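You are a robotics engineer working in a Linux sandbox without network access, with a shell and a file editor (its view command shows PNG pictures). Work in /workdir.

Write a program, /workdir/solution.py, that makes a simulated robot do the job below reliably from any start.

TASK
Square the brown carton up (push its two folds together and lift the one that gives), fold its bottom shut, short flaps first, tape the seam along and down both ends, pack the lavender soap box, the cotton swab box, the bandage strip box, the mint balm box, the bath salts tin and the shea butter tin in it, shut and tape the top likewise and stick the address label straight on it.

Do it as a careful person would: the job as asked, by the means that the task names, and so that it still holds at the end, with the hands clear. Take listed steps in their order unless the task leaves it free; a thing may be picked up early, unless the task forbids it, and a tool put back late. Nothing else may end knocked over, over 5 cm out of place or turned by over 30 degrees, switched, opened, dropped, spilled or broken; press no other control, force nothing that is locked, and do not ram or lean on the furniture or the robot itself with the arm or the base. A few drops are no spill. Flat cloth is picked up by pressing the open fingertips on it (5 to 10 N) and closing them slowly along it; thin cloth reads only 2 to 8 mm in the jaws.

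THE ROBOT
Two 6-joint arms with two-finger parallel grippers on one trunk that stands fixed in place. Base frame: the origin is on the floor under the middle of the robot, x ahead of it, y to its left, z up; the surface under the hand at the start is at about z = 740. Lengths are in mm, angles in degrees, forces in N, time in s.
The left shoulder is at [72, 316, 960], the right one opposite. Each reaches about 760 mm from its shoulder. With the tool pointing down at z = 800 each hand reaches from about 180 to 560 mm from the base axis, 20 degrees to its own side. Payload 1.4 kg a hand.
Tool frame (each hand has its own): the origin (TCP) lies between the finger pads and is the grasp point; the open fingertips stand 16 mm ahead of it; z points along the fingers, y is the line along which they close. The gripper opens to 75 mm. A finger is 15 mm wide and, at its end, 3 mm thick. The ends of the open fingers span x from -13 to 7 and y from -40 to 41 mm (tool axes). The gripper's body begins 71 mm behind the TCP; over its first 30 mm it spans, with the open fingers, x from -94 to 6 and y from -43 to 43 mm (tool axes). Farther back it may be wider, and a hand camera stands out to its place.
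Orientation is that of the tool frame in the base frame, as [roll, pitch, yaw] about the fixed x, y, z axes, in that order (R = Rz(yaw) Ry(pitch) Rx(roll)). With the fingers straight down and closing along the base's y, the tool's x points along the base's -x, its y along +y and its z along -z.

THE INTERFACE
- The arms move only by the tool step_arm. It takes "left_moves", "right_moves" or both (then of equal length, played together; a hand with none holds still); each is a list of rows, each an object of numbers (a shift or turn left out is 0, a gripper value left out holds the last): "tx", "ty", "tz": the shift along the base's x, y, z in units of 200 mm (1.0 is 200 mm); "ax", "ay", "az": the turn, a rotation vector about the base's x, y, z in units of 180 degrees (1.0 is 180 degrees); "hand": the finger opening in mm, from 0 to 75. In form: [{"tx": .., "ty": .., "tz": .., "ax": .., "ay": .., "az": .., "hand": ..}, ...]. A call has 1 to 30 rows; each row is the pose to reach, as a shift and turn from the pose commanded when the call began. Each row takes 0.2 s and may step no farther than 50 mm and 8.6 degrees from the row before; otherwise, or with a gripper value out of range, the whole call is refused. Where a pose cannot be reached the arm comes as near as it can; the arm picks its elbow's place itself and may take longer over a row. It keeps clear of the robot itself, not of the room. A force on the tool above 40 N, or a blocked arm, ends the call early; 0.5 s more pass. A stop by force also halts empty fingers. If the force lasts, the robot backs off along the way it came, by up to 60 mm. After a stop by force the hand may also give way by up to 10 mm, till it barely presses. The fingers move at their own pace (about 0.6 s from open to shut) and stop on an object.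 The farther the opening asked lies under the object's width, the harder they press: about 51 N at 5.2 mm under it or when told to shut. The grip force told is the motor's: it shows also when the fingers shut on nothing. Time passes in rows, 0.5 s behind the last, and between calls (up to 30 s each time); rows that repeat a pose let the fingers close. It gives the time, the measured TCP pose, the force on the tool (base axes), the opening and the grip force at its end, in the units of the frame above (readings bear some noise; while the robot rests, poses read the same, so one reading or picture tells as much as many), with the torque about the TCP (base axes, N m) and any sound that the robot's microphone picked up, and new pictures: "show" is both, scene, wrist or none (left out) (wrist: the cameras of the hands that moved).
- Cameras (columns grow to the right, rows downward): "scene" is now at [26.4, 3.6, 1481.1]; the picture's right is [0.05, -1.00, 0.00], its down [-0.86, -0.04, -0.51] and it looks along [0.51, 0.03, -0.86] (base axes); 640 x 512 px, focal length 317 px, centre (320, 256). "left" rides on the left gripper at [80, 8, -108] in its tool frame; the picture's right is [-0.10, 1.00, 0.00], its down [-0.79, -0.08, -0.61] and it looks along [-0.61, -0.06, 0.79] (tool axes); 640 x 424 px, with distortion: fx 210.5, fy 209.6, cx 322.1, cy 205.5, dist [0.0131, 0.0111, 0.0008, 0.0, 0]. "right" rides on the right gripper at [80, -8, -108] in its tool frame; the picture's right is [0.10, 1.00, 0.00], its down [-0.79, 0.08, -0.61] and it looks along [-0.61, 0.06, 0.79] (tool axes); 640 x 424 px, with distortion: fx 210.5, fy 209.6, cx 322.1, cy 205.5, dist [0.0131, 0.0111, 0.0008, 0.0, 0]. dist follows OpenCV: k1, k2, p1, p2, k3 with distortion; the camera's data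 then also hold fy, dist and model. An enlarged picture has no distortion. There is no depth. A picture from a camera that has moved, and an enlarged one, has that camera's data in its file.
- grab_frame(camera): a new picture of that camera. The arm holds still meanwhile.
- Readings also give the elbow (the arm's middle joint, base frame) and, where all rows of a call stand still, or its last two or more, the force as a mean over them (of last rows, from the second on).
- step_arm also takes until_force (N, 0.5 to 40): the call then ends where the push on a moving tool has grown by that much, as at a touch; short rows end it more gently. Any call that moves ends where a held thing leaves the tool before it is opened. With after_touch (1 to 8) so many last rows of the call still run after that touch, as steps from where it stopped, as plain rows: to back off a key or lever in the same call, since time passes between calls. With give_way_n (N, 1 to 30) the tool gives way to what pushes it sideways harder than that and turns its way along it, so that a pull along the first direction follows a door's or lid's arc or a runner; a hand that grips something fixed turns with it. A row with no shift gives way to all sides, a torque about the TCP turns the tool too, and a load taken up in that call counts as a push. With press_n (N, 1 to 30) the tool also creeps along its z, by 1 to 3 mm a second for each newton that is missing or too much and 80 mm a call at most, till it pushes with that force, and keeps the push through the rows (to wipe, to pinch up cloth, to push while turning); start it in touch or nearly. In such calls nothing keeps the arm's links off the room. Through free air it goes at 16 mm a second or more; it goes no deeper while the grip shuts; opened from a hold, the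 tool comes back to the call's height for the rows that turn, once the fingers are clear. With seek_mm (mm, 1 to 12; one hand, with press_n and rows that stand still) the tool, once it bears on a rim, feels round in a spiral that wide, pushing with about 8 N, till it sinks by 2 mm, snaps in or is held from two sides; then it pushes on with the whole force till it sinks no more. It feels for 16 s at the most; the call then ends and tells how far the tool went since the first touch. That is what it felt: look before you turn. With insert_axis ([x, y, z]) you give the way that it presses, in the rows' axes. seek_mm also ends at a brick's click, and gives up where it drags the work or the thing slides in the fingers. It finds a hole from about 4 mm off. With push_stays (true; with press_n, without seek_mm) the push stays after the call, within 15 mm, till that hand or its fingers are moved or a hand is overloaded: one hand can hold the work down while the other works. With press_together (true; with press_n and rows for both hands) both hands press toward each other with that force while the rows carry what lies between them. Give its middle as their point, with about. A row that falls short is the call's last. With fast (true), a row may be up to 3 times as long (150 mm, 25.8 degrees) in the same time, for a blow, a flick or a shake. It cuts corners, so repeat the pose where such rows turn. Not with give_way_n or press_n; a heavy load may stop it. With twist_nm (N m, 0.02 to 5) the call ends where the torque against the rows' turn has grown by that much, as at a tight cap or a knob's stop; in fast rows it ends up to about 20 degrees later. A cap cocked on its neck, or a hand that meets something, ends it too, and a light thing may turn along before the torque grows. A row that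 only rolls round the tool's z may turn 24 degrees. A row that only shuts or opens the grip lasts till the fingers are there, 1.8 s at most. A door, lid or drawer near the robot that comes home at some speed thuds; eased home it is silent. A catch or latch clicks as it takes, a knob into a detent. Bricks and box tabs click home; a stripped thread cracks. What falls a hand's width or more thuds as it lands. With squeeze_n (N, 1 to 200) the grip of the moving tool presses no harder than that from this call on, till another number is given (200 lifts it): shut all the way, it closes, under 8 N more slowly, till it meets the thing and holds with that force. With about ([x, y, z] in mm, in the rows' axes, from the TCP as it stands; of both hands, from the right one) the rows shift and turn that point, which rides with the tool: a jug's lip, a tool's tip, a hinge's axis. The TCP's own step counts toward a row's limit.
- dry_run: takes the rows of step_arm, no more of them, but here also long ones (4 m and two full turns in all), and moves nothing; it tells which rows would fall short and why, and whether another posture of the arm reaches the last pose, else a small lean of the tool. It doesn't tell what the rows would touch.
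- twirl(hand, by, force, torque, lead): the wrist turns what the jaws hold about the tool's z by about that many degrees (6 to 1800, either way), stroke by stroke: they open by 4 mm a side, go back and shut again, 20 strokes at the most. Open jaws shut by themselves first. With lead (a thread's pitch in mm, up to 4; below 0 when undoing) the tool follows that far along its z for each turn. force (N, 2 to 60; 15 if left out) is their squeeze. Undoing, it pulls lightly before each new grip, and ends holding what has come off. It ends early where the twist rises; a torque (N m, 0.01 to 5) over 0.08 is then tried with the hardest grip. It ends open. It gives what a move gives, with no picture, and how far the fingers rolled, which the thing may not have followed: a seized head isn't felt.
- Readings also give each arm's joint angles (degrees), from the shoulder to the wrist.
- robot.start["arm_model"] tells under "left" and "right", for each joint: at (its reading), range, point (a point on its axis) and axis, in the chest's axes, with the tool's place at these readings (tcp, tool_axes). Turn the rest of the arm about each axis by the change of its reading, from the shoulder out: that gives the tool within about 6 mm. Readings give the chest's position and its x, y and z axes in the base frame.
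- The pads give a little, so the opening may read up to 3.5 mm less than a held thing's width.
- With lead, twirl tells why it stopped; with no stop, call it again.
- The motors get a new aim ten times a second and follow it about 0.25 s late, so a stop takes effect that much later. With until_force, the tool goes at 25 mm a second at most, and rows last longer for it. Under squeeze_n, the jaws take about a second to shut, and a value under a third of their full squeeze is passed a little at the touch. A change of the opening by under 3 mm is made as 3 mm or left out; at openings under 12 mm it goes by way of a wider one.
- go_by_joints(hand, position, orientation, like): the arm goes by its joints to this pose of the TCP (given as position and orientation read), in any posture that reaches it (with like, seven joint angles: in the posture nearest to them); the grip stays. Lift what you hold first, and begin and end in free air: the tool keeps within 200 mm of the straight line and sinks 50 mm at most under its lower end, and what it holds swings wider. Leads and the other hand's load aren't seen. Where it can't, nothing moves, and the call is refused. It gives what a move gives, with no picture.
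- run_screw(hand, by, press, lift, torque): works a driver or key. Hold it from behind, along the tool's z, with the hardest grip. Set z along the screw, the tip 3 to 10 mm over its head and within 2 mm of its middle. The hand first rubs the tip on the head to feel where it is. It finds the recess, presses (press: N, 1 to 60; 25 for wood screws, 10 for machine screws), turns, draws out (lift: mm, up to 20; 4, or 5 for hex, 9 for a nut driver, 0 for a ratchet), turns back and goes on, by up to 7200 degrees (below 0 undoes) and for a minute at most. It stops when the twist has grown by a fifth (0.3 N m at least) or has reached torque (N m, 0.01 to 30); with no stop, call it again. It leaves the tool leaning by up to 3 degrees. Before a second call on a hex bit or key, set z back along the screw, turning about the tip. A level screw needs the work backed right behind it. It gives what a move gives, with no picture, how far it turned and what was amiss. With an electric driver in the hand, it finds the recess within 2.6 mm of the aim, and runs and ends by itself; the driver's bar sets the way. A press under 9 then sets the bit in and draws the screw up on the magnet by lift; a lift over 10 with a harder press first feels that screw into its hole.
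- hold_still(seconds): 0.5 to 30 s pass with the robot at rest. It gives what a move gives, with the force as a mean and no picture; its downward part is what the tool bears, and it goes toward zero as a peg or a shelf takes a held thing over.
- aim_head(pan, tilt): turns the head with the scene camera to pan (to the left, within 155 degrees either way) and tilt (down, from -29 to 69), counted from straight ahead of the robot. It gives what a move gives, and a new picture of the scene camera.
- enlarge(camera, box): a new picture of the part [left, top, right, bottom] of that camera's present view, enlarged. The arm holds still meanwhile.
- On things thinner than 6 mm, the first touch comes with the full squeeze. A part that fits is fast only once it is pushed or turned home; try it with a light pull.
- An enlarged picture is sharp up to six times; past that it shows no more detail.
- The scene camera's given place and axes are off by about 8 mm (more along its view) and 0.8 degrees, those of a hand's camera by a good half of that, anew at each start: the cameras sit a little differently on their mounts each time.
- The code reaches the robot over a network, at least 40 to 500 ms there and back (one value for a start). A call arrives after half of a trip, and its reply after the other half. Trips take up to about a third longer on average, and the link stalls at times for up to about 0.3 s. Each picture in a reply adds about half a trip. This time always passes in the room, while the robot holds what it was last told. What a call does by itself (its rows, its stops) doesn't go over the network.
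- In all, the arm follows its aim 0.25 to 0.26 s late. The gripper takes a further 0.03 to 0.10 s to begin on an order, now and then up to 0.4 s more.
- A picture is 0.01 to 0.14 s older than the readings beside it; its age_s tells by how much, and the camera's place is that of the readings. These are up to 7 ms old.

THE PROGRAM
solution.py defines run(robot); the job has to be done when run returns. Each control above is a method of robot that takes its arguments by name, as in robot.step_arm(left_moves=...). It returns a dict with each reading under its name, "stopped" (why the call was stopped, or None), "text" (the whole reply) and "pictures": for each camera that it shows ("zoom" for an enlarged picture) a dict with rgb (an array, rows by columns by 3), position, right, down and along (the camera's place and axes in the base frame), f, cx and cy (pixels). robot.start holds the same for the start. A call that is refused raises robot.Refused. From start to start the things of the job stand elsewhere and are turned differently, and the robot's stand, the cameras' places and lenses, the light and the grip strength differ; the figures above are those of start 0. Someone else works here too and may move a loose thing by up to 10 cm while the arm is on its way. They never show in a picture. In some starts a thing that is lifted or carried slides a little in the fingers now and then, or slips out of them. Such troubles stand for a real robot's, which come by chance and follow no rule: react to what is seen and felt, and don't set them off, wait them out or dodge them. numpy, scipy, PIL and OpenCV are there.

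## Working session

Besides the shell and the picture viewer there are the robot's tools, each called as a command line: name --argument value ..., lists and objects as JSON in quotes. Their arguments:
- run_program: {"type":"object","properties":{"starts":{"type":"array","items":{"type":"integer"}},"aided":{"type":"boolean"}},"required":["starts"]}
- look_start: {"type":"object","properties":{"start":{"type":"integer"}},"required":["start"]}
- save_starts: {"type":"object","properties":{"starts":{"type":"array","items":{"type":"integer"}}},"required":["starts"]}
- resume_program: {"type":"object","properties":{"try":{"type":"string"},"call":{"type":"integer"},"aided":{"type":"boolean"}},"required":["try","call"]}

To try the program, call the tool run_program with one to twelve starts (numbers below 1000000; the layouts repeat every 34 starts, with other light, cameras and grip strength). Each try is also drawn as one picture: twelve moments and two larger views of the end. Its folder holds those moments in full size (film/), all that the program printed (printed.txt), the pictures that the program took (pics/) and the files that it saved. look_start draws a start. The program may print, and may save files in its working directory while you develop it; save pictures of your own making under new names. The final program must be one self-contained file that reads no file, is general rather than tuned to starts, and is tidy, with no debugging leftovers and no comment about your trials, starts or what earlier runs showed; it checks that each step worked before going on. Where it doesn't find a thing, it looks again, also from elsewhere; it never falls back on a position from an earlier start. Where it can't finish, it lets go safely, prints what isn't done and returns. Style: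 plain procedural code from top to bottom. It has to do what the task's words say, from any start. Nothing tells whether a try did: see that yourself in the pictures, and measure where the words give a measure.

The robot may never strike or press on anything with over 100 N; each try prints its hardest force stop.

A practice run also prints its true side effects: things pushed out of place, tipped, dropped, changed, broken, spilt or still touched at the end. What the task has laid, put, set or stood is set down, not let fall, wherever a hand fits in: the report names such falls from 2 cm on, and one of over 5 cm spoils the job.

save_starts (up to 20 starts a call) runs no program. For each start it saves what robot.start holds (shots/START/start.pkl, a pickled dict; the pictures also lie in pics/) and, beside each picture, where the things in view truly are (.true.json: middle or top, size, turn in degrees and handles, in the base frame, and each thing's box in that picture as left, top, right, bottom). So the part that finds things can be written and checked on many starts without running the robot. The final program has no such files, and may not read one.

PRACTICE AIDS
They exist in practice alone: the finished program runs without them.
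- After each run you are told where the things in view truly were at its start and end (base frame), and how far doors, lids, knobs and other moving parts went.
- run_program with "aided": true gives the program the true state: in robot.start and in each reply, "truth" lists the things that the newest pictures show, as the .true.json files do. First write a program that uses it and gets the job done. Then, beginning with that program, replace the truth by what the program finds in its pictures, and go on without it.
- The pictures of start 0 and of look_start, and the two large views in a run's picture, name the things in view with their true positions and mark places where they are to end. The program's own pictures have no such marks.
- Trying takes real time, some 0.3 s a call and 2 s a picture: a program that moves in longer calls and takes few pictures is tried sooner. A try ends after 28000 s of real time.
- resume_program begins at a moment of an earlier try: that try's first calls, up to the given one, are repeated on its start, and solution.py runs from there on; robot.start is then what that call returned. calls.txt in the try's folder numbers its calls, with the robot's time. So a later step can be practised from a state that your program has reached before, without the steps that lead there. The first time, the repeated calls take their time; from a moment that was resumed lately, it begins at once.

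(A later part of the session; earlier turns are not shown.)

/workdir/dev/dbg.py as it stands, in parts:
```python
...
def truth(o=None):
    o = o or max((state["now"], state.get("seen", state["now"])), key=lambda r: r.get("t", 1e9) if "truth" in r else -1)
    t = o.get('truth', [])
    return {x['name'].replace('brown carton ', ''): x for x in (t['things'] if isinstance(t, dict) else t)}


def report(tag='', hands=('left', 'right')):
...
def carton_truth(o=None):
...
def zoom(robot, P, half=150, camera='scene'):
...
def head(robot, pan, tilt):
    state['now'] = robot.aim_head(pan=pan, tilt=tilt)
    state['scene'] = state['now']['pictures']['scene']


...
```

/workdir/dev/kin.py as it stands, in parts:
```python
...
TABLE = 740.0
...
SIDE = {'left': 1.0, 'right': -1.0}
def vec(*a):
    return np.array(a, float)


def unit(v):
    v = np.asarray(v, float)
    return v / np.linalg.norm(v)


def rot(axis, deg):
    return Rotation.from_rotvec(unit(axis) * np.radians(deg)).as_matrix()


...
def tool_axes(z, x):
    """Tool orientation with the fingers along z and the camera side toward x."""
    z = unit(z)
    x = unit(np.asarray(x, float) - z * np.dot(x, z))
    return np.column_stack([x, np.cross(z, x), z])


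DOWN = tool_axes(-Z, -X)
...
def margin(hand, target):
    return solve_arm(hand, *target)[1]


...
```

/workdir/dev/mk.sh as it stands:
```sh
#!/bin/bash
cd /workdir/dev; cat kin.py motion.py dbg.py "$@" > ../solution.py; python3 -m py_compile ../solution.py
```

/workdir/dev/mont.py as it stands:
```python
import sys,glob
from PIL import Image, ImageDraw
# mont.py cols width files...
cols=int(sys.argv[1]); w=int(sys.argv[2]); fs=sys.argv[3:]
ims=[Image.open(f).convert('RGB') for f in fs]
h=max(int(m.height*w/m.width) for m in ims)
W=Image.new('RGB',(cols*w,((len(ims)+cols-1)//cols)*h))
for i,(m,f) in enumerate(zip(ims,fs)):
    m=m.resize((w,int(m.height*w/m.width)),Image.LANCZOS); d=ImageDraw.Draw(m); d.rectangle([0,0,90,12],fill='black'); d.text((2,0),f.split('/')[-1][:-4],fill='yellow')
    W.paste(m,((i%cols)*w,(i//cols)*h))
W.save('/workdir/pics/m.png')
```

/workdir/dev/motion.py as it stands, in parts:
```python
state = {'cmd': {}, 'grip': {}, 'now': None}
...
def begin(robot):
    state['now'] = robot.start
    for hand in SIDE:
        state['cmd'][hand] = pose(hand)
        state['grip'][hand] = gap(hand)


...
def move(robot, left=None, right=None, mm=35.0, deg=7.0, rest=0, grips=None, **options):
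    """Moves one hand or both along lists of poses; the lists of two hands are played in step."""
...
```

View /workdir/pics/m.png

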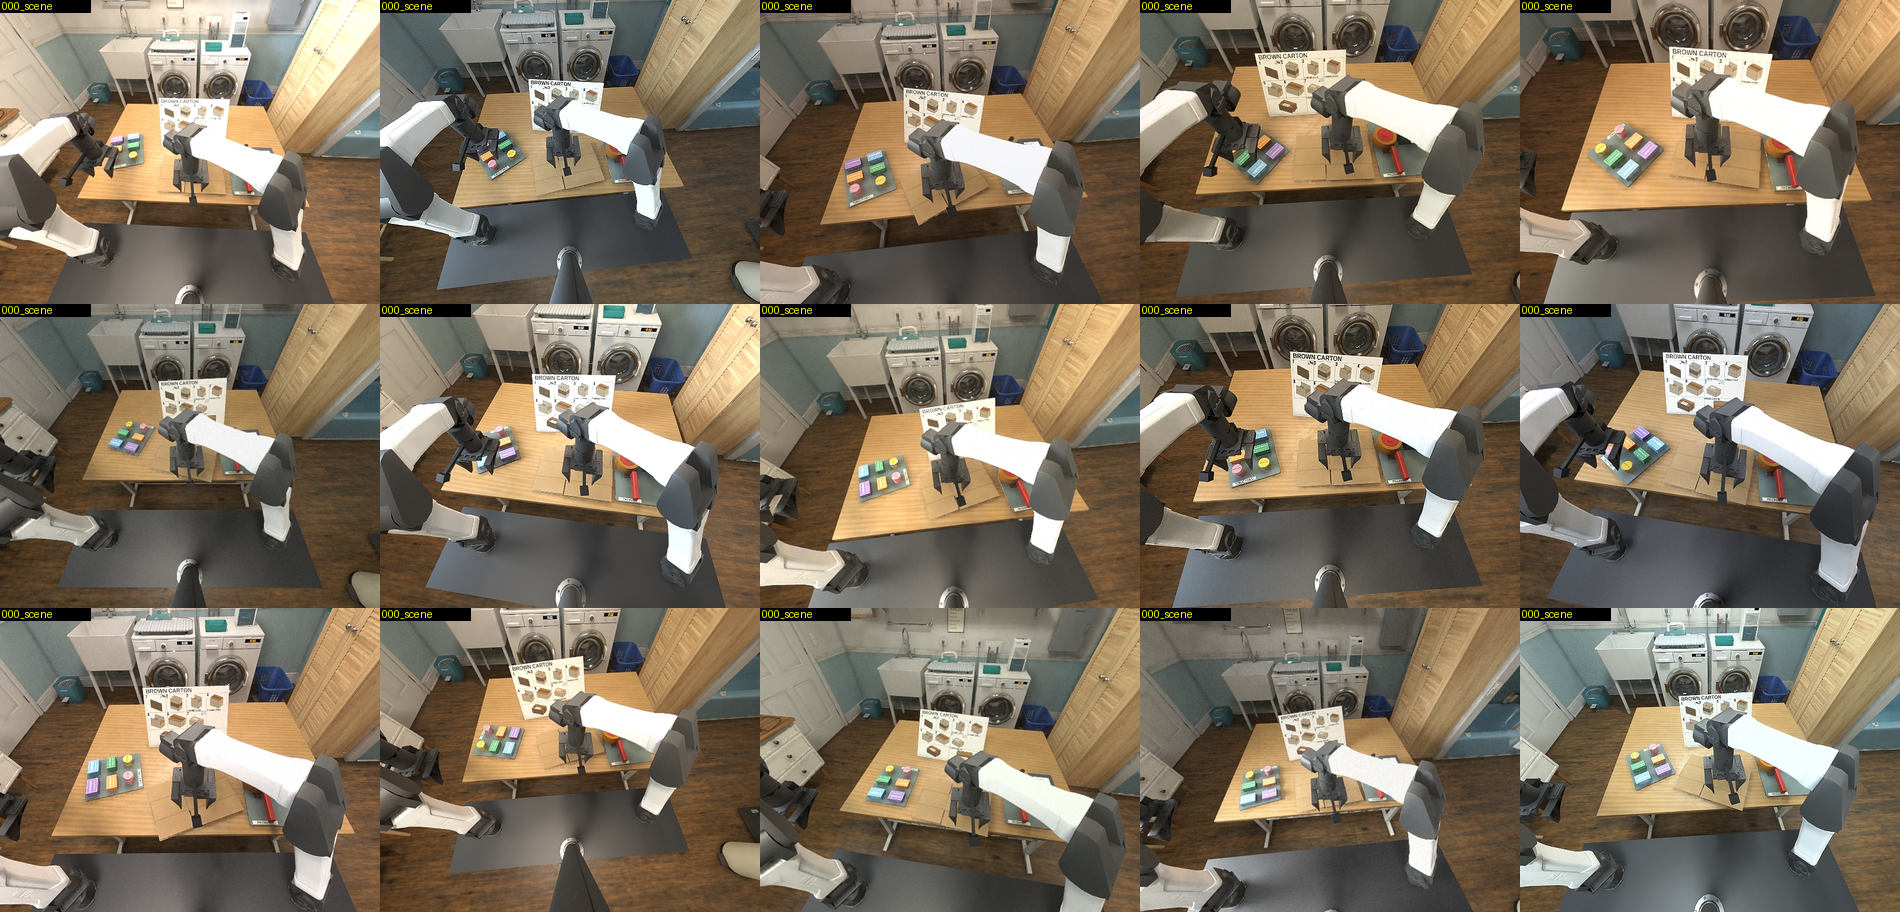

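```bash
cd /workdir; cat > dev/ts.py <<'E'
import sys; sys.path.insert(0,'/workdir/dev')
from kin import *
# carton frame lying: u right, v forward, w up ; centre at z=815
def frame(yaw): 
    u=rot(Z,yaw)@X; return u,np.cross(Z,u)
for hand in ('right','left'):
  s=SIDE[hand]
  for cam in (1,-1):
    for beta in (0,20,35,50,65):
      out=[]
      for cx,cy in ((400,-60),(430,0),(430,60),(500,0),(500,80)):
        u,v=frame(-90)
        zt=np.cos(np.radians(beta))*v+s*np.sin(np.radians(beta))*u
        R=tool_axes(zt,cam*np.cross(zt,Z))   # cam=1: camera on the right
        g=-100*v+73*Z-s*20*u
        ms=[]
        for a,up in ((0,0),(30,70),(60,75),(90,48)):
            Q=rot(u,-a)
            c=vec(cx,cy,815+up)
            ms.append(margin(hand,(c+Q@g,Q@R)))
        out.append([int(m) for m in ms])
      print(hand,cam,beta,out)
E
python3 dev/ts.py
```

```text
right 1 0 [[-18, 38, 31, -15], [-4, 38, 22, -47], [6, 36, -4, -70], [0, 44, -3, -83], [14, 40, -37, -111]]
right 1 20 [[-35, 34, 47, 7], [-16, 48, 44, -20], [-4, 54, 33, -39], [-9, 51, 27, -58], [3, 55, -1, -81]]
right 1 35 [[-49, 26, 55, 21], [-25, 38, 57, 0], [-12, 49, 56, -14], [-16, 47, 47, -39], [-2, 50, 22, -58]]
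right 1 50 [[-61, 21, 52, 33], [-32, 32, 57, 22], [-18, 41, 63, 11], [-19, 44, 54, -19], [-6, 48, 43, -33]]
right 1 65 [[-60, 19, 33, 25], [-34, 29, 40, 28], [-21, 36, 47, 32], [-18, 42, 37, 1], [-7, 48, 44, -7]]
right -1 0 [[-44, -3, -1, 0], [-22, -5, -6, -19], [-9, -12, -12, -38], [-14, 2, 0, -57], [0, -4, -8, -80]]
right -1 20 [[-60, 10, 7, 10], [-32, 7, 2, 4], [-18, 2, -4, -6], [-19, 11, 6, -32], [-6, 6, -1, -50]]
right -1 35 [[-61, 15, 12, 13], [-34, 11, 5, 5], [-21, 7, 0, -1], [-18, 14, 8, -15], [-7, 10, 1, -28]]
right -1 50 [[-49, 18, 14, 14], [-29, 13, 6, 4], [-19, 10, 0, -4], [-14, 15, 9, 0], [-5, 11, 0, -8]]
right -1 65 [[-35, 18, 13, 11], [-21, 13, 2, -2], [-14, 9, -4, -14], [-6, 15, 5, 0], [0, 10, -3, -13]]
left 1 0 [[-11, -17, -15, -23], [-22, -5, -6, -19], [-38, 1, 0, -16], [-14, 2, 0, -57], [-29, 10, 7, -40]]
left 1 20 [[-21, 0, -6, -3], [-32, 7, 2, 4], [-50, 12, 9, 11], [-19, 11, 6, -32], [-32, 17, 14, -22]]
left 1 35 [[-26, 6, -2, -3], [-34, 11, 5, 5], [-48, 16, 13, 14], [-18, 14, 8, -15], [-27, 20, 18, -10]]
left 1 50 [[-25, 8, -2, -6], [-29, 13, 6, 4], [-38, 19, 15, 15], [-14, 15, 9, 0], [-19, 22, 20, 0]]
left 1 65 [[-19, 8, -5, -16], [-21, 13, 2, -2], [-26, 19, 14, 12], [-6, 15, 5, 0], [-10, 23, 20, 9]]
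left -1 0 [[5, 33, 5, -56], [-4, 38, 22, -47], [-16, 41, 30, -27], [0, 44, -3, -83], [-13, 50, 25, -59]]
left -1 20 [[-6, 50, 41, -24], [-16, 48, 44, -20], [-31, 37, 46, -8], [-9, 51, 27, -58], [-24, 44, 43, -41]]
left -1 35 [[-14, 45, 58, 1], [-25, 38, 57, 0], [-43, 30, 53, 10], [-16, 47, 47, -39], [-31, 38, 47, -27]]
left -1 50 [[-22, 37, 65, 28], [-32, 32, 57, 22], [-50, 25, 50, 27], [-19, 44, 54, -19], [-32, 36, 44, -14]]
left -1 65 [[-26, 32, 49, 33], [-34, 29, 40, 28], [-47, 24, 32, 25], [-18, 42, 37, 1], [-27, 34, 28, 0]]
```

```bash
cd /workdir; cat > dev/ts.py <<'E'
import sys; sys.path.insert(0,'/workdir/dev')
from kin import *
def frame(yaw): 
    u=rot(Z,yaw)@X; return u,np.cross(Z,u)
print('short flap, one hand')
for hand,fl in (('right',-1),('right',1)):
  for yaw in (-90,-60):
   for cam in (1,-1):
    for dn in (15,30,45):
      out=[]
      for cx,cy in ((400,-60),(430,30),(500,0),(500,80)):
        u,v=frame(yaw)
        zt=np.cos(np.radians(dn))*v-np.sin(np.radians(dn))*Z
        R=tool_axes(zt,cam*Z)
        g=-103*v+10*Z+fl*108*u
        ms=[]
        for a,up in ((0,0),(45,75),(90,48)):
            Q=rot(u,-a); c=vec(cx,cy,815+up)
            ms.append(margin(hand,(c+Q@g,Q@R)))
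        out.append([int(m) for m in ms])
      if max(min(o) for o in out)>-5: print(hand,fl,yaw,cam,dn,out)
print('squeeze')
for s in (30,45,60):
  for cam in (1,-1):
    out=[]
    for cx,cy in ((400,0),(440,0),(480,0),(440,70),(480,70)):
        u,v=frame(-90); ok=[]
        for p in range(70,240,2):
            m=[]
            for hand in SIDE:
                a=rot(u,-(p-90))@v; inw=SIDE[hand]*u
                zt=np.cos(np.radians(s))*a+np.sin(np.radians(s))*inw
                R=tool_axes(zt,cam*inw)
                m.append(margin(hand,(vec(cx,cy,855)-110*inw-16*zt,R)))
            if min(m)>1: ok.append(p)
        out.append((min(ok),max(ok)) if ok else None)
    print(s,'inner' if cam>0 else 'outer',out)
E
python3 dev/ts.py
```

```text
short flap, one hand
squeeze
30 inner [(112, 216), (108, 210), (104, 202), (108, 206), (104, 200)]
30 outer [(110, 210), (108, 204), (104, 196), (110, 202), (106, 194)]
45 inner [(112, 224), (106, 216), (102, 208), (106, 210), (100, 202)]
45 outer [(114, 216), (110, 210), (106, 202), (110, 204), (106, 198)]
60 inner [(108, 232), (102, 224), (96, 216), (102, 212), (94, 204)]
60 outer [(116, 222), (110, 216), (106, 208), (110, 206), (104, 198)]
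```

```bash
cd /workdir
cat > dev/box.py <<'E'
PARK = {'left': (vec(200, 520, 1020), DOWN), 'right': (vec(200, -520, 1020), DOWN)}


def cs(deg):
    return np.cos(np.radians(deg)), np.sin(np.radians(deg))


def squeeze_pose(hand, c, u, pitch, out, inward=55):
    """Open fingertips on an end wall: c is the point between the two hands, out the distance off the wall."""
    a, inw = rot(u, 90 - pitch) @ np.cross(Z, u), SIDE[hand] * u
    R = tool_axes(cs(inward)[0] * a + cs(inward)[1] * inw, inw)
    return c - (110 + out) * inw - R @ vec(6, 0, 16), R


def quarter_turn(robot, c0, u0, c1, u1, hold, lift, opening=56, p0=112):
    """Tips the carton away from the robot by a quarter turn. hold: where it is held, from its middle (forward, up)."""
    def both(c, u, turn, out, up=0):
        P = c + rot(u, -turn) @ (hold[0] * np.cross(Z, u) + hold[1] * Z) + up * Z
        return {h: squeeze_pose(h, P, u, p0 + turn, out) for h in SIDE}
    def go(way, **k):
        return move(robot, left=[w['left'] for w in way], right=[w['right'] for w in way], **k)
    go([both(c0, u0, 0, 40, 130), both(c0, u0, 0, 25)], grips={'left': opening, 'right': opening}, rest=2)
    report('beside')
    go([both(c0, u0, 0, -16)], mm=6, rest=2); report('squeezed')
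    zoom(robot, c0, 260); carton_truth()
    way = []
    for t in np.linspace(0, 1, 13):
        way.append(both(c0 + (c1 - c0) * t, unit(u0 + (u1 - u0) * t), 90 * t, -16, 15 + lift * np.sin(np.pi * t)))
    go(way[:7], mm=12, deg=4); report('half'); zoom(robot, c0, 260); carton_truth()
    go(way[7:], mm=12, deg=4); report('turned'); zoom(robot, c1, 260); carton_truth()
    go([both(c1, u1, 90, -16, -3)], mm=5, rest=2); report('down')
    go([both(c1, u1, 90, 25)], mm=8)
    move(robot, **{h: (p + 90 * Z - SIDE[h] * 50 * u1, R) for h, (p, R) in state['cmd'].items()})
    zoom(robot, c1, 260); carton_truth()
E
cat > dev/e6.py <<'E'
def run(robot):
    begin(robot)
    move(robot, **{h: (p + 80 * Z, R) for h, (p, R) in state['cmd'].items()})
    move(robot, left=(vec(350, 300, 1000), DOWN), right=(vec(350, -250, 1000), DOWN))
    head(robot, 0, 58)
    T = carton_truth()
    c = vec(*T['brown carton']['centre']); c[2] = TABLE + 75
    u = rot(Z, T['brown carton']['yaw']) @ X
    quarter_turn(robot, c, u, vec(440, 30, TABLE + 123), rot(Z, -90) @ X, (0, 20), 40)
    for k, v in truth().items():
        if 'flap' in k or 'wall' in k or 'carton' in k or k == 'inside': print(k, {a: b for a, b in v.items() if a not in ('name', 'box', 'moves', 'handles', 'shut_open')})
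E
dev/mk.sh box.py e6.py
```

```text
(no output)
```

resume_program --try "010_start0" --call 36 --aided true

```text
start 0: the program ran to its end; ended at 92 s after 14 calls; force stops 0; side effects: none; picture: runs/016_start0/film.png
truly, at the start (base frame, mm): brown carton middle [428.0, 104.0, 742.0], turned -101.0 degrees; lavender soap box middle [505.0, 297.0, 763.0], turned 178.0 degrees; brown carton inside top [387.0, 111.0, 818.0], turned -101.0 degrees; cotton swab box middle [395.0, 300.0, 764.0], turned 178.0 degrees; bandage strip box middle [507.0, 382.0, 762.0], turned 178.0 degrees; mint balm box middle [397.0, 385.0, 766.0], turned 178.0 degrees; bath salts tin middle [510.0, 462.0, 773.0], turned 178.0 degrees; shea butter tin middle [400.0, 465.0, 766.0], turned 178.0 degrees; address label middle [480.0, -398.0, 824.0], turned -90.0 degrees; brown carton back bottom flap middle [316.0, -28.0, 751.0], turned to 0.0 degrees (shut 90.0, open 0.0); brown carton right bottom flap middle [313.0, -63.0, 744.0], turned to -0.0 degrees (shut 90.0, open 0.0); brown carton front bottom flap middle [343.0, 120.0, 742.0], turned to 0.0 degrees (shut 90.0, open 0.0); brown carton back wall middle [401.0, -44.0, 751.0], turned to 178.0 degrees (shut 90.0, open 0.0); brown carton left bottom flap middle [354.0, 153.0, 748.0], turned to 0.0 degrees (shut 90.0, open 0.0); brown carton left wall middle [435.0, 138.0, 748.0], turned to 2.0 degrees (shut 90.0, open 0.0); brown carton back top flap middle [485.0, -60.0, 751.0], turned to 0.0 degrees (shut 90.0, open 0.0)
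truly, at the end (base frame, mm): brown carton middle [434.0, 146.0, 742.0], turned -92.0 degrees; lavender soap box middle [500.0, 278.0, 763.0], turned 176.0 degrees; cotton swab box middle [395.0, 300.0, 764.0], turned 178.0 degrees; bandage strip box middle [507.0, 382.0, 762.0], turned 178.0 degrees; mint balm box middle [398.0, 385.0, 766.0], turned 178.0 degrees; bath salts tin middle [510.0, 462.0, 773.0], turned 178.0 degrees; shea butter tin middle [400.0, 465.0, 766.0], turned 178.0 degrees; address label middle [480.0, -398.0, 824.0], turned -90.0 degrees; brown carton left wall middle [437.0, 216.0, 808.0], turned to 57.2 degrees (shut 90.0, open 0.0); brown carton left top flap middle [520.0, 212.0, 807.0], turned to 1.1 degrees (shut 90.0, open 0.0); brown carton left bottom flap middle [355.0, 219.0, 807.0], turned to 1.4 degrees (shut 90.0, open 0.0); brown carton back wall middle [431.0, 65.0, 872.0], turned to 122.8 degrees (shut 90.0, open 0.0); brown carton back top flap middle [517.0, 61.0, 872.0], turned to -0.7 degrees (shut 90.0, open 0.0); red tape gun middle [453.0, -272.0, 778.0], turned 0.0 degrees; brown carton back bottom flap middle [345.0, 68.0, 872.0], turned to 0.0 degrees (shut 90.0, open 0.0); brown carton right wall middle [428.0, -7.0, 806.0], turned to 57.2 degrees (shut 90.0, open 0.0)
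truly, parts that move: brown carton back bottom flap turns from 90 (shut) to 0 (open) degrees: 0 at the start, 0 to 0 on the way, 0 at the end; brown carton right bottom flap turns from 90 (shut) to 0 (open) degrees: -0 at the start, -0 to -0 on the way, -0 at the end; brown carton front bottom flap turns from 90 (shut) to 0 (open) degrees: 0 at the start, 0 to 0.6 on the way, 0.6 at the end; brown carton back wall turns from 90 (shut) to 0 (open) degrees: 178 at the start, 92 to 178 on the way, 122.8 at the end; brown carton left bottom flap turns from 90 (shut) to 0 (open) degrees: 0 at the start, 0 to 1.4 on the way, 1.4 at the end; brown carton left wall turns from 90 (shut) to 0 (open) degrees: 2 at the start, 2 to 88 on the way, 57.2 at the end; brown carton back top flap turns from 90 (shut) to 0 (open) degrees: 0 at the start, -0.7 to 0 on the way, -0.7 at the end; brown carton right wall turns from 90 (shut) to 0 (open) degrees: 88 at the start, 30.9 to 88 on the way, 57.2 at the end
   T: c[421.0, 95.0, 742.0] y-106.0 t0 sz[220.0, 96.0, 4.0] lbf=-0 bbf=0 lw=88 bw=92 ltf=1 
[75.9] beside | l p[457. 241. 841.] e[-2. -1.  5.] a[-1. -1.  0.] F[-4. -2.  6.] g56 | r p[377. -50. 833.] e[ 1. -1. -3.] a[-0.  0.  0.] F[ 0. -0.  2.] g56
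[78.5] squeezed | l p[452. 208. 837.] e[4. 6. 1.] a[ 1. -3.  1.] F[1. 4. 3.] g56 | r p[390. -12. 832.] e[ 3. -2. -4.] a[-1.  1. -2.] F[ 0. -2.  0.] g56
   T: c[434.0, 96.0, 794.0] y-100.0 t29 sz[220.0, 96.0, 4.0] lw=56 lbf=-0 rw=56 ltf=1 rbf=-0 rtf=-0 fbf=1 
[82.2] half | l p[457. 171. 913.] e[-1.  1.  1.] a[-0. -1.  0.] F[ 3.  3. -1.] g56 | r p[431. -49. 910.] e[ 3.  0. -2.] a[-1. -1. -1.] F[-3. -1. -0.] g56
   T: c[437.0, 87.0, 788.0] y-89.0 t25 sz[220.0, 96.0, 4.0] rw=52 rbf=-0 lw=52 rtf=-0 bw=128 ltf=1 bbf=0 
[85.9] turned | l p[461. 140. 887.] e[-1. -1.  5.] a[-1. -2.  0.] F[-4. -0.  3.] g56 | r p[463. -81. 878.] e[ 2. -1. -4.] a[-2. -1. -0.] F[-4. -0.  0.] g56
   T: c[429.0, 124.0, 767.0] y-103.0 t13 sz[220.0, 96.0, 4.0] rtf=0 rw=38 lw=38 btf=-1 ltf=1 bw=142 lbf=-0 
[88.2] down | l p[462. 138. 872.] e[ 1. -2.  8.] a[-2. -1.  1.] F[-0. -1.  5.] g56 | r p[463. -81. 860.] e[ 1. -0. -4.] a[-1. -1. -0.] F[-1. -1.  0.] g56
   T: c[434.0, 146.0, 742.0] y-92.0 t0 sz[220.0, 96.0, 4.0] lw=57 ltf=1 lbf=1 bw=123 btf=-1 bbf=0 rw=57 
brown carton {'centre': [434.0, 146.0, 742.0], 'size': [220.0, 96.0, 4.0], 'yaw': -92.0, 'tilt': 0, 'foot_top_z': [740.0, 743.0]}
left wall {'centre': [437.0, 216.0, 808.0], 'axis': [-1.0, 0.04, 0.0], 'pivot': [436.0, 174.0, 870.0], 'now': 57.2}
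left top flap {'centre': [520.0, 212.0, 807.0], 'axis': [0.02, 0.54, -0.84], 'pivot': [482.0, 215.0, 808.0], 'now': 1.1}
left bottom flap {'centre': [355.0, 219.0, 807.0], 'axis': [-0.02, -0.54, 0.84], 'pivot': [393.0, 218.0, 808.0], 'now': 1.4}
back wall {'centre': [431.0, 65.0, 872.0], 'axis': [-1.0, 0.04, 0.0], 'pivot': [426.0, -45.0, 870.0], 'now': 122.8}
back top flap {'centre': [517.0, 61.0, 872.0], 'axis': [0.04, 1.0, 0.0], 'pivot': [479.0, 63.0, 872.0], 'now': -0.7}
back bottom flap {'centre': [345.0, 68.0, 872.0], 'axis': [-0.04, -1.0, 0.0], 'pivot': [383.0, 67.0, 872.0], 'now': 0.0}
right wall {'centre': [428.0, -7.0, 806.0], 'axis': [-1.0, 0.04, 0.0], 'pivot': [430.0, 36.0, 743.0], 'now': 57.2}
```

```bash
cd /workdir; d=runs/016_start0; ls $d/pics $d/film; python3 dev/mont.py 3 600 $d/pics/*scene.png $d/pics/*zoom.png
```

```text
runs/016_start0/film:
00_66s.png
01_66s.png
02_71s.png
03_71s.png
04_78s.png
05_78s.png
06_86s.png
07_86s.png
08_91s.png
09_91s.png
10_92s.png
11_92s.png

runs/016_start0/pics:
048_zoom.json
048_zoom.png
051_scene.json
051_scene.png
055_zoom.json
055_zoom.png
057_zoom.json
057_zoom.png
060_zoom.json
060_zoom.png
065_zoom.json
065_zoom.png
```

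View /workdir/pics/m.png

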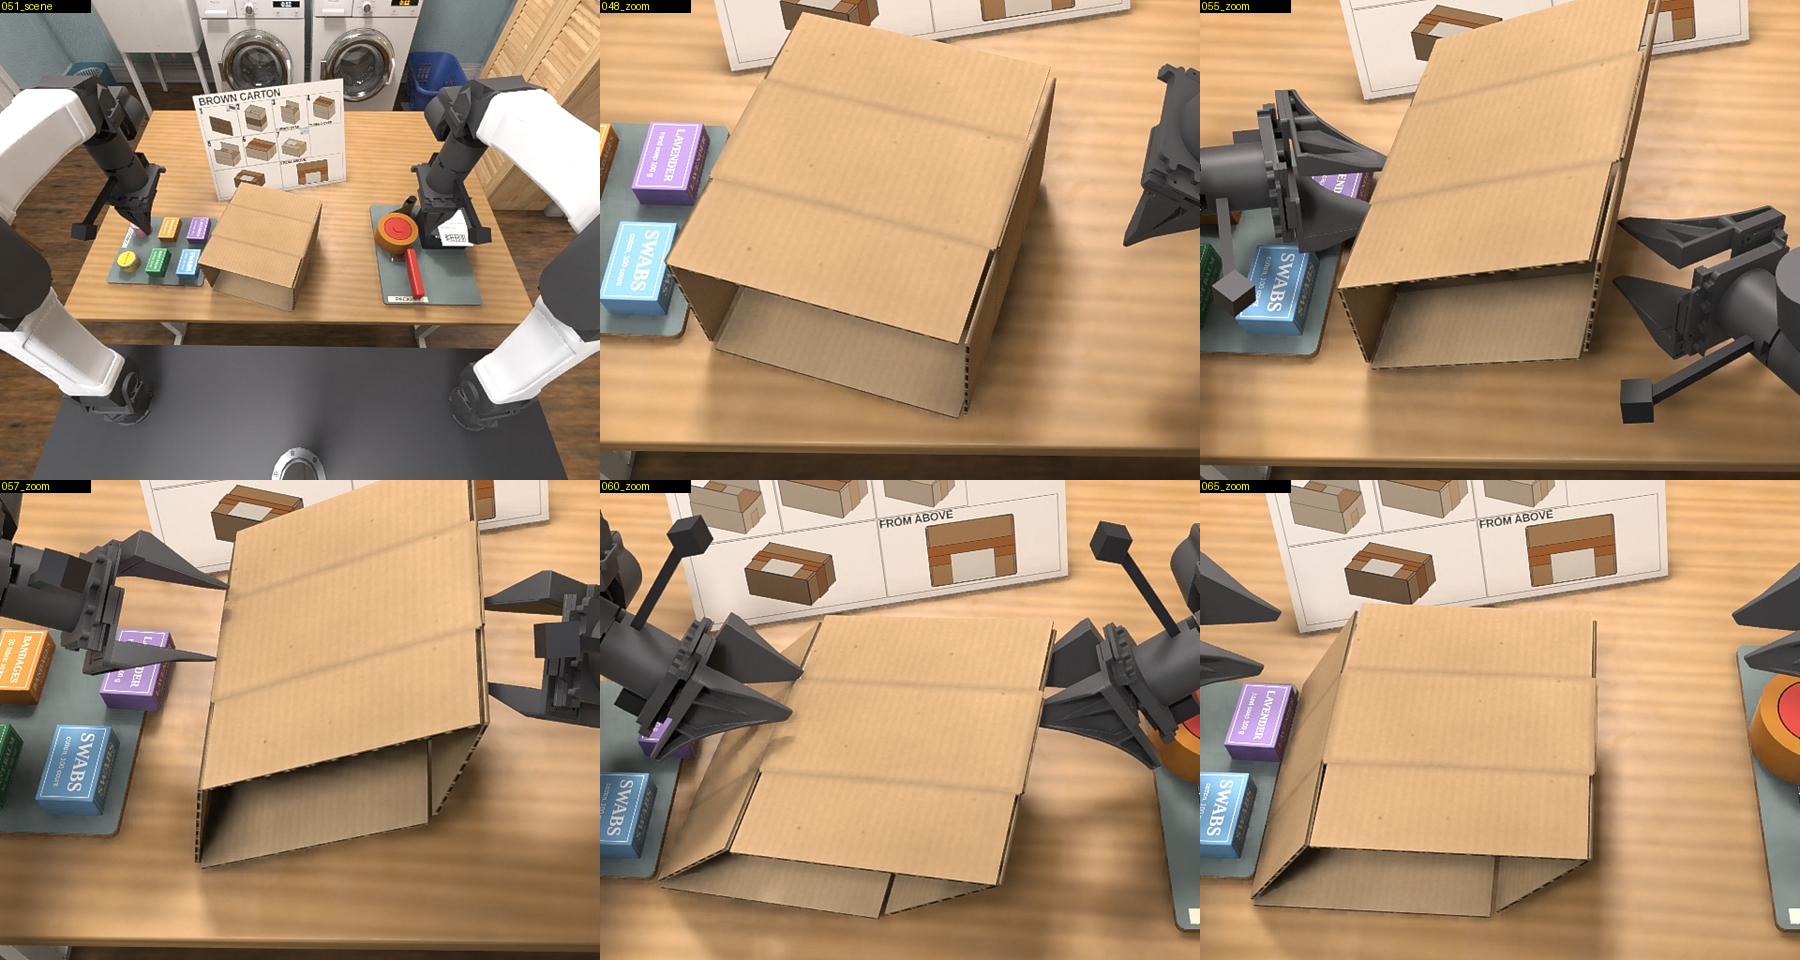

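```bash
cd /workdir; tail -19 runs/016_start0/calls.txt | head -8; cat > dev/e7.py <<'E'
def run(robot):
    begin(robot)
    head(robot, 0, 58)
    c = vec(421, 95, 815); u = rot(Z, -106) @ X
    def both(out, w=20):
        return {h: squeeze_pose(h, c + w * Z, u, 112, out) for h in SIDE}
    for out in (15, 8, 4, 0, -3, -6, -9, -12):
        move(robot, **both(out), mm=6, rest=1); report(f'{out}')
        zoom(robot, c, 200); carton_truth()
E
dev/mk.sh box.py e7.py
```

```text
32 59.0 s enlarge
33 61.1 s step_arm
34 61.4 s enlarge
35 65.8 s step_arm
36 66.1 s enlarge
37 67.5 s step_arm
38 69.6 s step_arm
39 71.0 s aim_head
```

```bash
cd /workdir; tail -13 runs/016_start0/calls.txt | head -5
```

```text
38 69.6 s step_arm
39 71.0 s aim_head
40 75.9 s step_arm
41 78.5 s step_arm
42 78.7 s enlarge
```

resume_program --try "016_start0" --call 40 --aided true

```text
start 0: the program ran to its end; ended at 90 s after 17 calls; force stops 0; side effects: care carton right is still touched; care carton left is still touched; cp goods soap is still touched; picture: runs/017_start0/film.png
truly, at the start (base frame, mm): brown carton middle [428.0, 104.0, 742.0], turned -101.0 degrees; lavender soap box middle [505.0, 297.0, 763.0], turned 178.0 degrees; brown carton inside top [387.0, 111.0, 818.0], turned -101.0 degrees; cotton swab box middle [395.0, 300.0, 764.0], turned 178.0 degrees; bandage strip box middle [507.0, 382.0, 762.0], turned 178.0 degrees; mint balm box middle [397.0, 385.0, 766.0], turned 178.0 degrees; bath salts tin middle [510.0, 462.0, 773.0], turned 178.0 degrees; shea butter tin middle [400.0, 465.0, 766.0], turned 178.0 degrees; address label middle [480.0, -398.0, 824.0], turned -90.0 degrees; brown carton back bottom flap middle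 [316.0, -28.0, 751.0], turned to 0.0 degrees (shut 90.0, open 0.0); brown carton right bottom flap middle [313.0, -63.0, 744.0], turned to -0.0 degrees (shut 90.0, open 0.0); brown carton front bottom flap middle [343.0, 120.0, 742.0], turned to 0.0 degrees (shut 90.0, open 0.0); brown carton back wall middle [401.0, -44.0, 751.0], turned to 178.0 degrees (shut 90.0, open 0.0); brown carton left bottom flap middle [354.0, 153.0, 748.0], turned to 0.0 degrees (shut 90.0, open 0.0); brown carton left wall middle [435.0, 138.0, 748.0], turned to 2.0 degrees (shut 90.0, open 0.0); brown carton back top flap middle [485.0, -60.0, 751.0], turned to 0.0 degrees (shut 90.0, open 0.0)
truly, at the end (base frame, mm): brown carton middle [431.0, 92.0, 742.0], turned -103.0 degrees; lavender soap box middle [509.0, 281.0, 763.0], turned 177.0 degrees; cotton swab box middle [395.0, 299.0, 764.0], turned 178.0 degrees; bandage strip box middle [508.0, 381.0, 762.0], turned 178.0 degrees; mint balm box middle [398.0, 384.0, 766.0], turned 178.0 degrees; bath salts tin middle [510.0, 461.0, 773.0], turned 178.0 degrees; shea butter tin middle [400.0, 464.0, 766.0], turned 178.0 degrees; address label middle [480.0, -398.0, 824.0], turned -90.0 degrees; brown carton left wall middle [456.0, 200.0, 819.0], turned to 88.6 degrees (shut 90.0, open 0.0); brown carton right wall middle [406.0, -18.0, 819.0], turned to 88.6 degrees (shut 90.0, open 0.0); brown carton right bottom flap middle [326.0, 0.0, 819.0], turned to -0.0 degrees (shut 90.0, open 0.0); brown carton left bottom flap middle [375.0, 218.0, 819.0], turned to -0.0 degrees (shut 90.0, open 0.0); brown carton left top flap middle [536.0, 181.0, 819.0], turned to 1.1 degrees (shut 90.0, open 0.0); brown carton right top flap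 middle [486.0, -37.0, 819.0], turned to -0.0 degrees (shut 90.0, open 0.0); brown carton back wall middle [430.0, 89.0, 895.0], turned to 91.4 degrees (shut 90.0, open 0.0); brown carton back bottom flap middle [346.0, 108.0, 895.0], turned to 0.0 degrees (shut 90.0, open 0.0)
truly, parts that move: brown carton back bottom flap turns from 90 (shut) to 0 (open) degrees: 0 at the start, 0 to 0 on the way, 0 at the end; brown carton right bottom flap turns from 90 (shut) to 0 (open) degrees: -0 at the start, -0 to -0 on the way, -0 at the end; brown carton front bottom flap turns from 90 (shut) to 0 (open) degrees: 0 at the start, 0 to 0 on the way, 0 at the end; brown carton back wall turns from 90 (shut) to 0 (open) degrees: 178 at the start, 89.7 to 178 on the way, 91.4 at the end; brown carton left bottom flap turns from 90 (shut) to 0 (open) degrees: 0 at the start, 0 to 0 on the way, -0 at the end; brown carton left wall turns from 90 (shut) to 0 (open) degrees: 2 at the start, 2 to 90.3 on the way, 88.6 at the end; brown carton back top flap turns from 90 (shut) to 0 (open) degrees: 0 at the start, -0.7 to 0 on the way, -0.7 at the end; brown carton right wall turns from 90 (shut) to 0 (open) degrees: 88 at the start, 88 to 90.3 on the way, 88.6 at the end
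[78.6] 15 | l p[459. 236. 840.] e[3. 4. 4.] a[-1. -2.  0.] F[-2.  3. 10.] g56 | r p[379. -38. 839.] e[1. 2. 2.] a[-0. -1. -0.] F[-0.  0. -3.] g56
   T: c[421.0, 95.0, 742.0] y-106.0 t0 sz[220.0, 96.0, 4.0] lw=88 rw=88 rbf=-0 lbf=-0 ltf=1 rtf=-0 bw=92 bbf=0 
[80.2] 8 | l p[458. 229. 838.] e[4. 4. 1.] a[-0. -4. -0.] F[1. 5. 7.] g56 | r p[381. -31. 840.] e[1. 3. 3.] a[-0. -1. -0.] F[-0. -1.  1.] g56
   T: c[421.0, 97.0, 742.0] y-106.0 t0 sz[220.0, 96.0, 4.0] lw=88 rw=88 rbf=-0 lbf=-0 ltf=1 rtf=-0 bw=92 bbf=0 
[81.7] 4 | l p[457. 226. 837.] e[4. 4. 0.] a[ 0. -4. -0.] F[0. 6. 6.] g56 | r p[382. -27. 840.] e[1. 2. 3.] a[-0. -1. -0.] F[-1. -1.  2.] g56
   T: c[421.0, 98.0, 742.0] y-106.0 t0 sz[220.0, 96.0, 4.0] lw=89 rw=89 rbf=-0 ltf=1 lbf=-0 rtf=-0 bw=91 bbf=0 
[83.3] 0 | l p[458. 224. 837.] e[6. 7. 0.] a[ 0. -4.  0.] F[2. 8. 4.] g56 | r p[386. -27. 840.] e[ 4. -1.  3.] a[ 0. -0. -1.] F[-3. -6.  6.] g56
   T: c[424.0, 95.0, 742.0] y-105.0 t0 sz[220.0, 96.0, 4.0] lw=90 rw=90 rbf=-0 ltf=1 lbf=-0 rtf=-0 bw=90 bbf=0 
[84.8] -3 | l p[458. 223. 836.] e[ 7.  8. -0.] a[ 0. -4.  1.] F[ 4. 12.  4.] g56 | r p[389. -27. 840.] e[ 6. -4.  3.] a[ 0. -0. -3.] F[ -4. -10.   9.] g56
   T: c[426.0, 93.0, 742.0] y-104.0 t0 sz[220.0, 96.0, 4.0] lw=90 rw=90 rbf=-0 ltf=1 lbf=-0 rtf=-0 bw=90 bbf=0 
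[86.3] -6 | l p[458. 222. 836.] e[ 8. 10. -0.] a[ 1. -3.  1.] F[ 5. 13.  3.] g56 | r p[392. -27. 840.] e[ 8. -7.  3.] a[ 0. -1. -4.] F[ -6. -15.   5.] g56
   T: c[428.0, 93.0, 742.0] y-104.0 t0 sz[220.0, 96.0, 4.0] lw=90 rw=90 rbf=-0 ltf=1 lbf=-0 rtf=-0 bw=90 bbf=0 
[87.7] -9 | l p[459. 220. 836.] e[ 9. 11. -0.] a[ 1. -3.  2.] F[ 7. 14.  2.] g56 | r p[397. -28. 838.] e[ 13. -11.   2.] a[-0. -0. -6.] F[ -6. -16.   5.] g56
   T: c[430.0, 94.0, 742.0] y-103.0 t0 sz[220.0, 96.0, 4.0] lw=89 rw=89 rbf=-0 lbf=-0 ltf=1 rtf=-0 bw=91 bbf=0 
[89.2] -12 | l p[458. 218. 836.] e[ 9. 12. -0.] a[ 1. -3.  2.] F[ 5. 16.  4.] g56 | r p[400. -30. 830.] e[ 15. -16.  -7.] a[-2.  1. -7.] F[ -4. -16.   2.] g56
   T: c[431.0, 92.0, 742.0] y-103.0 t0 sz[220.0, 96.0, 4.0] lw=89 rw=89 rbf=-0 lbf=-0 ltf=1 rtf=-0 bw=91 bbf=0
```

```bash
cd /workdir; sed -i 's/opening=56/opening=44/; s/-16/-8/g' dev/box.py; cat > dev/e6.py <<'E'
def run(robot):
    begin(robot)
    head(robot, 0, 58)
    T = carton_truth()
    c = vec(*T['brown carton']['centre']); c[2] = TABLE + 77
    u = rot(Z, T['brown carton']['yaw']) @ X
    quarter_turn(robot, c, u, vec(440, 30, TABLE + 123), rot(Z, -90) @ X, (0, 42), 40)
    for k, v in truth().items():
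        if 'carton' in k or k == 'inside': print(k, {a: b for a, b in v.items() if a not in ('name', 'box', 'moves', 'handles', 'shut_open')})
E
dev/mk.sh box.py e6.py
```

```text
(no output)
```

resume_program --try "016_start0" --call 38 --aided true

```text
start 0: the program ran to its end; ended at 91 s after 12 calls; force stops 0; side effects: none; picture: runs/018_start0/film.png
truly, at the start (base frame, mm): brown carton middle [428.0, 104.0, 742.0], turned -101.0 degrees; lavender soap box middle [505.0, 297.0, 763.0], turned 178.0 degrees; brown carton inside top [387.0, 111.0, 818.0], turned -101.0 degrees; cotton swab box middle [395.0, 300.0, 764.0], turned 178.0 degrees; bandage strip box middle [507.0, 382.0, 762.0], turned 178.0 degrees; mint balm box middle [397.0, 385.0, 766.0], turned 178.0 degrees; bath salts tin middle [510.0, 462.0, 773.0], turned 178.0 degrees; shea butter tin middle [400.0, 465.0, 766.0], turned 178.0 degrees; address label middle [480.0, -398.0, 824.0], turned -90.0 degrees; brown carton back bottom flap middle [316.0, -28.0, 751.0], turned to 0.0 degrees (shut 90.0, open 0.0); brown carton right bottom flap middle [313.0, -63.0, 744.0], turned to -0.0 degrees (shut 90.0, open 0.0); brown carton front bottom flap middle [343.0, 120.0, 742.0], turned to 0.0 degrees (shut 90.0, open 0.0); brown carton back wall middle [401.0, -44.0, 751.0], turned to 178.0 degrees (shut 90.0, open 0.0); brown carton left bottom flap middle [354.0, 153.0, 748.0], turned to 0.0 degrees (shut 90.0, open 0.0); brown carton left wall middle [435.0, 138.0, 748.0], turned to 2.0 degrees (shut 90.0, open 0.0); brown carton back top flap middle [485.0, -60.0, 751.0], turned to 0.0 degrees (shut 90.0, open 0.0)
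truly, at the end (base frame, mm): brown carton middle [459.0, 146.0, 742.0], turned -92.0 degrees; lavender soap box middle [505.0, 297.0, 763.0], turned 178.0 degrees; cotton swab box middle [395.0, 300.0, 764.0], turned 178.0 degrees; bandage strip box middle [507.0, 382.0, 762.0], turned 178.0 degrees; mint balm box middle [397.0, 385.0, 766.0], turned 178.0 degrees; bath salts tin middle [510.0, 462.0, 773.0], turned 178.0 degrees; shea butter tin middle [400.0, 465.0, 766.0], turned 178.0 degrees; address label middle [480.0, -398.0, 824.0], turned -90.0 degrees; brown carton left wall middle [461.0, 213.0, 806.0], turned to 54.2 degrees (shut 90.0, open 0.0); brown carton left top flap middle [543.0, 211.0, 805.0], turned to 0.9 degrees (shut 90.0, open 0.0); brown carton left bottom flap middle [378.0, 215.0, 806.0], turned to 0.4 degrees (shut 90.0, open 0.0); brown carton back wall middle [457.0, 58.0, 867.0], turned to 125.8 degrees (shut 90.0, open 0.0); brown carton back top flap middle [543.0, 56.0, 867.0], turned to 0.4 degrees (shut 90.0, open 0.0); red tape gun middle [453.0, -272.0, 778.0], turned 0.0 degrees; brown carton back bottom flap middle [370.0, 60.0, 867.0], turned to 0.1 degrees (shut 90.0, open 0.0); brown carton right wall middle [455.0, -10.0, 803.0], turned to 54.2 degrees (shut 90.0, open 0.0)
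truly, parts that move: brown carton back bottom flap turns from 90 (shut) to 0 (open) degrees: 0 at the start, 0 to 0.1 on the way, 0.1 at the end; brown carton right bottom flap turns from 90 (shut) to 0 (open) degrees: -0 at the start, -0 to -0 on the way, -0 at the end; brown carton front bottom flap turns from 90 (shut) to 0 (open) degrees: 0 at the start, 0 to 0 on the way, 0 at the end; brown carton back wall turns from 90 (shut) to 0 (open) degrees: 178 at the start, 91.5 to 178 on the way, 125.8 at the end; brown carton left bottom flap turns from 90 (shut) to 0 (open) degrees: 0 at the start, 0 to 0.4 on the way, 0.4 at the end; brown carton left wall turns from 90 (shut) to 0 (open) degrees: 2 at the start, 2 to 88.5 on the way, 54.2 at the end; brown carton back top flap turns from 90 (shut) to 0 (open) degrees: 0 at the start, -0.7 to 0.4 on the way, 0.4 at the end; brown carton right wall turns from 90 (shut) to 0 (open) degrees: 88 at the start, 38.5 to 88.5 on the way, 54.2 at the end
   T: c[421.0, 95.0, 742.0] y-106.0 t0 sz[220.0, 96.0, 4.0] lbf=-0 bbf=0 lw=88 bw=92 ltf=1 
[75.8] beside | l p[459. 240. 863.] e[ 0. -2.  2.] a[ 1.  0. -0.] F[ 0. -0.  1.] g44 | r p[376. -53. 860.] e[ 0. -3. -0.] a[-0.  0.  0.] F[1. 1. 2.] g44
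[78.2] squeezed | l p[458. 220. 860.] e[ 8. 10. -1.] a[ 2. -1.  1.] F[ 6. 13. -0.] g44 | r p[393. -28. 863.] e[  9. -10.   2.] a[-0.  0. -4.] F[ -8. -17.   6.] g44
   T: c[431.0, 94.0, 742.0] y-104.0 t0 sz[220.0, 96.0, 4.0] lw=88 rw=88 lbf=-0 rbf=-0 ltf=1 rtf=-0 bw=92 bbf=0 
[81.8] half | l p[475. 176. 931.] e[0. 0. 3.] a[-1. -0. -0.] F[-3. -1.  0.] g44 | r p[442. -60. 930.] e[ 1. -1.  2.] a[-0. -1.  0.] F[-1.  0.  0.] g44
   T: c[452.0, 94.0, 742.0] y-99.0 t0 sz[220.0, 96.0, 4.0] lw=78 bw=102 rw=78 ltf=1 btf=-1 lbf=-0 rtf=-0 bbf=0 
[85.3] turned | l p[486. 146. 889.] e[ 2. -3.  7.] a[-3. -1.  1.] F[-5. -2.  2.] g44 | r p[484. -89. 886.] e[ 1. -1.  4.] a[ 1. -0.  0.] F[-5.  2.  1.] g44
   T: c[457.0, 139.0, 742.0] y-95.0 t0 sz[220.0, 96.0, 4.0] lw=50 bw=130 rtf=-0 rw=50 ltf=1 btf=0 lbf=0 bbf=0 
[87.6] down | l p[484. 148. 868.] e[ 1. -1.  4.] a[-2.  0.  0.] F[-3. -0.  1.] g44 | r p[484. -89. 868.] e[ 1. -1.  4.] a[0. 0. 0.] F[-2.  1.  1.] g44
   T: c[459.0, 146.0, 742.0] y-92.0 t0 sz[220.0, 96.0, 4.0] lw=54 ltf=1 lbf=0 bw=126 btf=0 bbf=0 rw=54 
brown carton {'centre': [459.0, 146.0, 742.0], 'size': [220.0, 96.0, 4.0], 'yaw': -92.0, 'tilt': 0, 'foot_top_z': [740.0, 743.0]}
```

```bash
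cd /workdir; tail -12 runs/018_start0/calls.txt | head -5; cat > dev/e7.py <<'E'
def run(robot):
    begin(robot)
    head(robot, 0, 58)
    c = vec(421, 95, 817); u = rot(Z, -106) @ X
    def both(out, w=20):
        return {h: squeeze_pose(h, c + w * Z, u, 112, out) for h in SIDE}
    move(robot, **both(-5, 42), mm=6, rest=1); report('sq')
    for w in (46, 52, 58, 66, 76, 76):
        move(robot, **both(-5, w), mm=6, rest=1); report(f'{w}')
        zoom(robot, c + 40 * Z, 170); carton_truth()
E
dev/mk.sh box.py e7.py
```

```text
39 71.0 s aim_head
40 75.8 s step_arm
41 78.2 s step_arm
42 78.4 s enlarge
43 81.8 s step_arm
```

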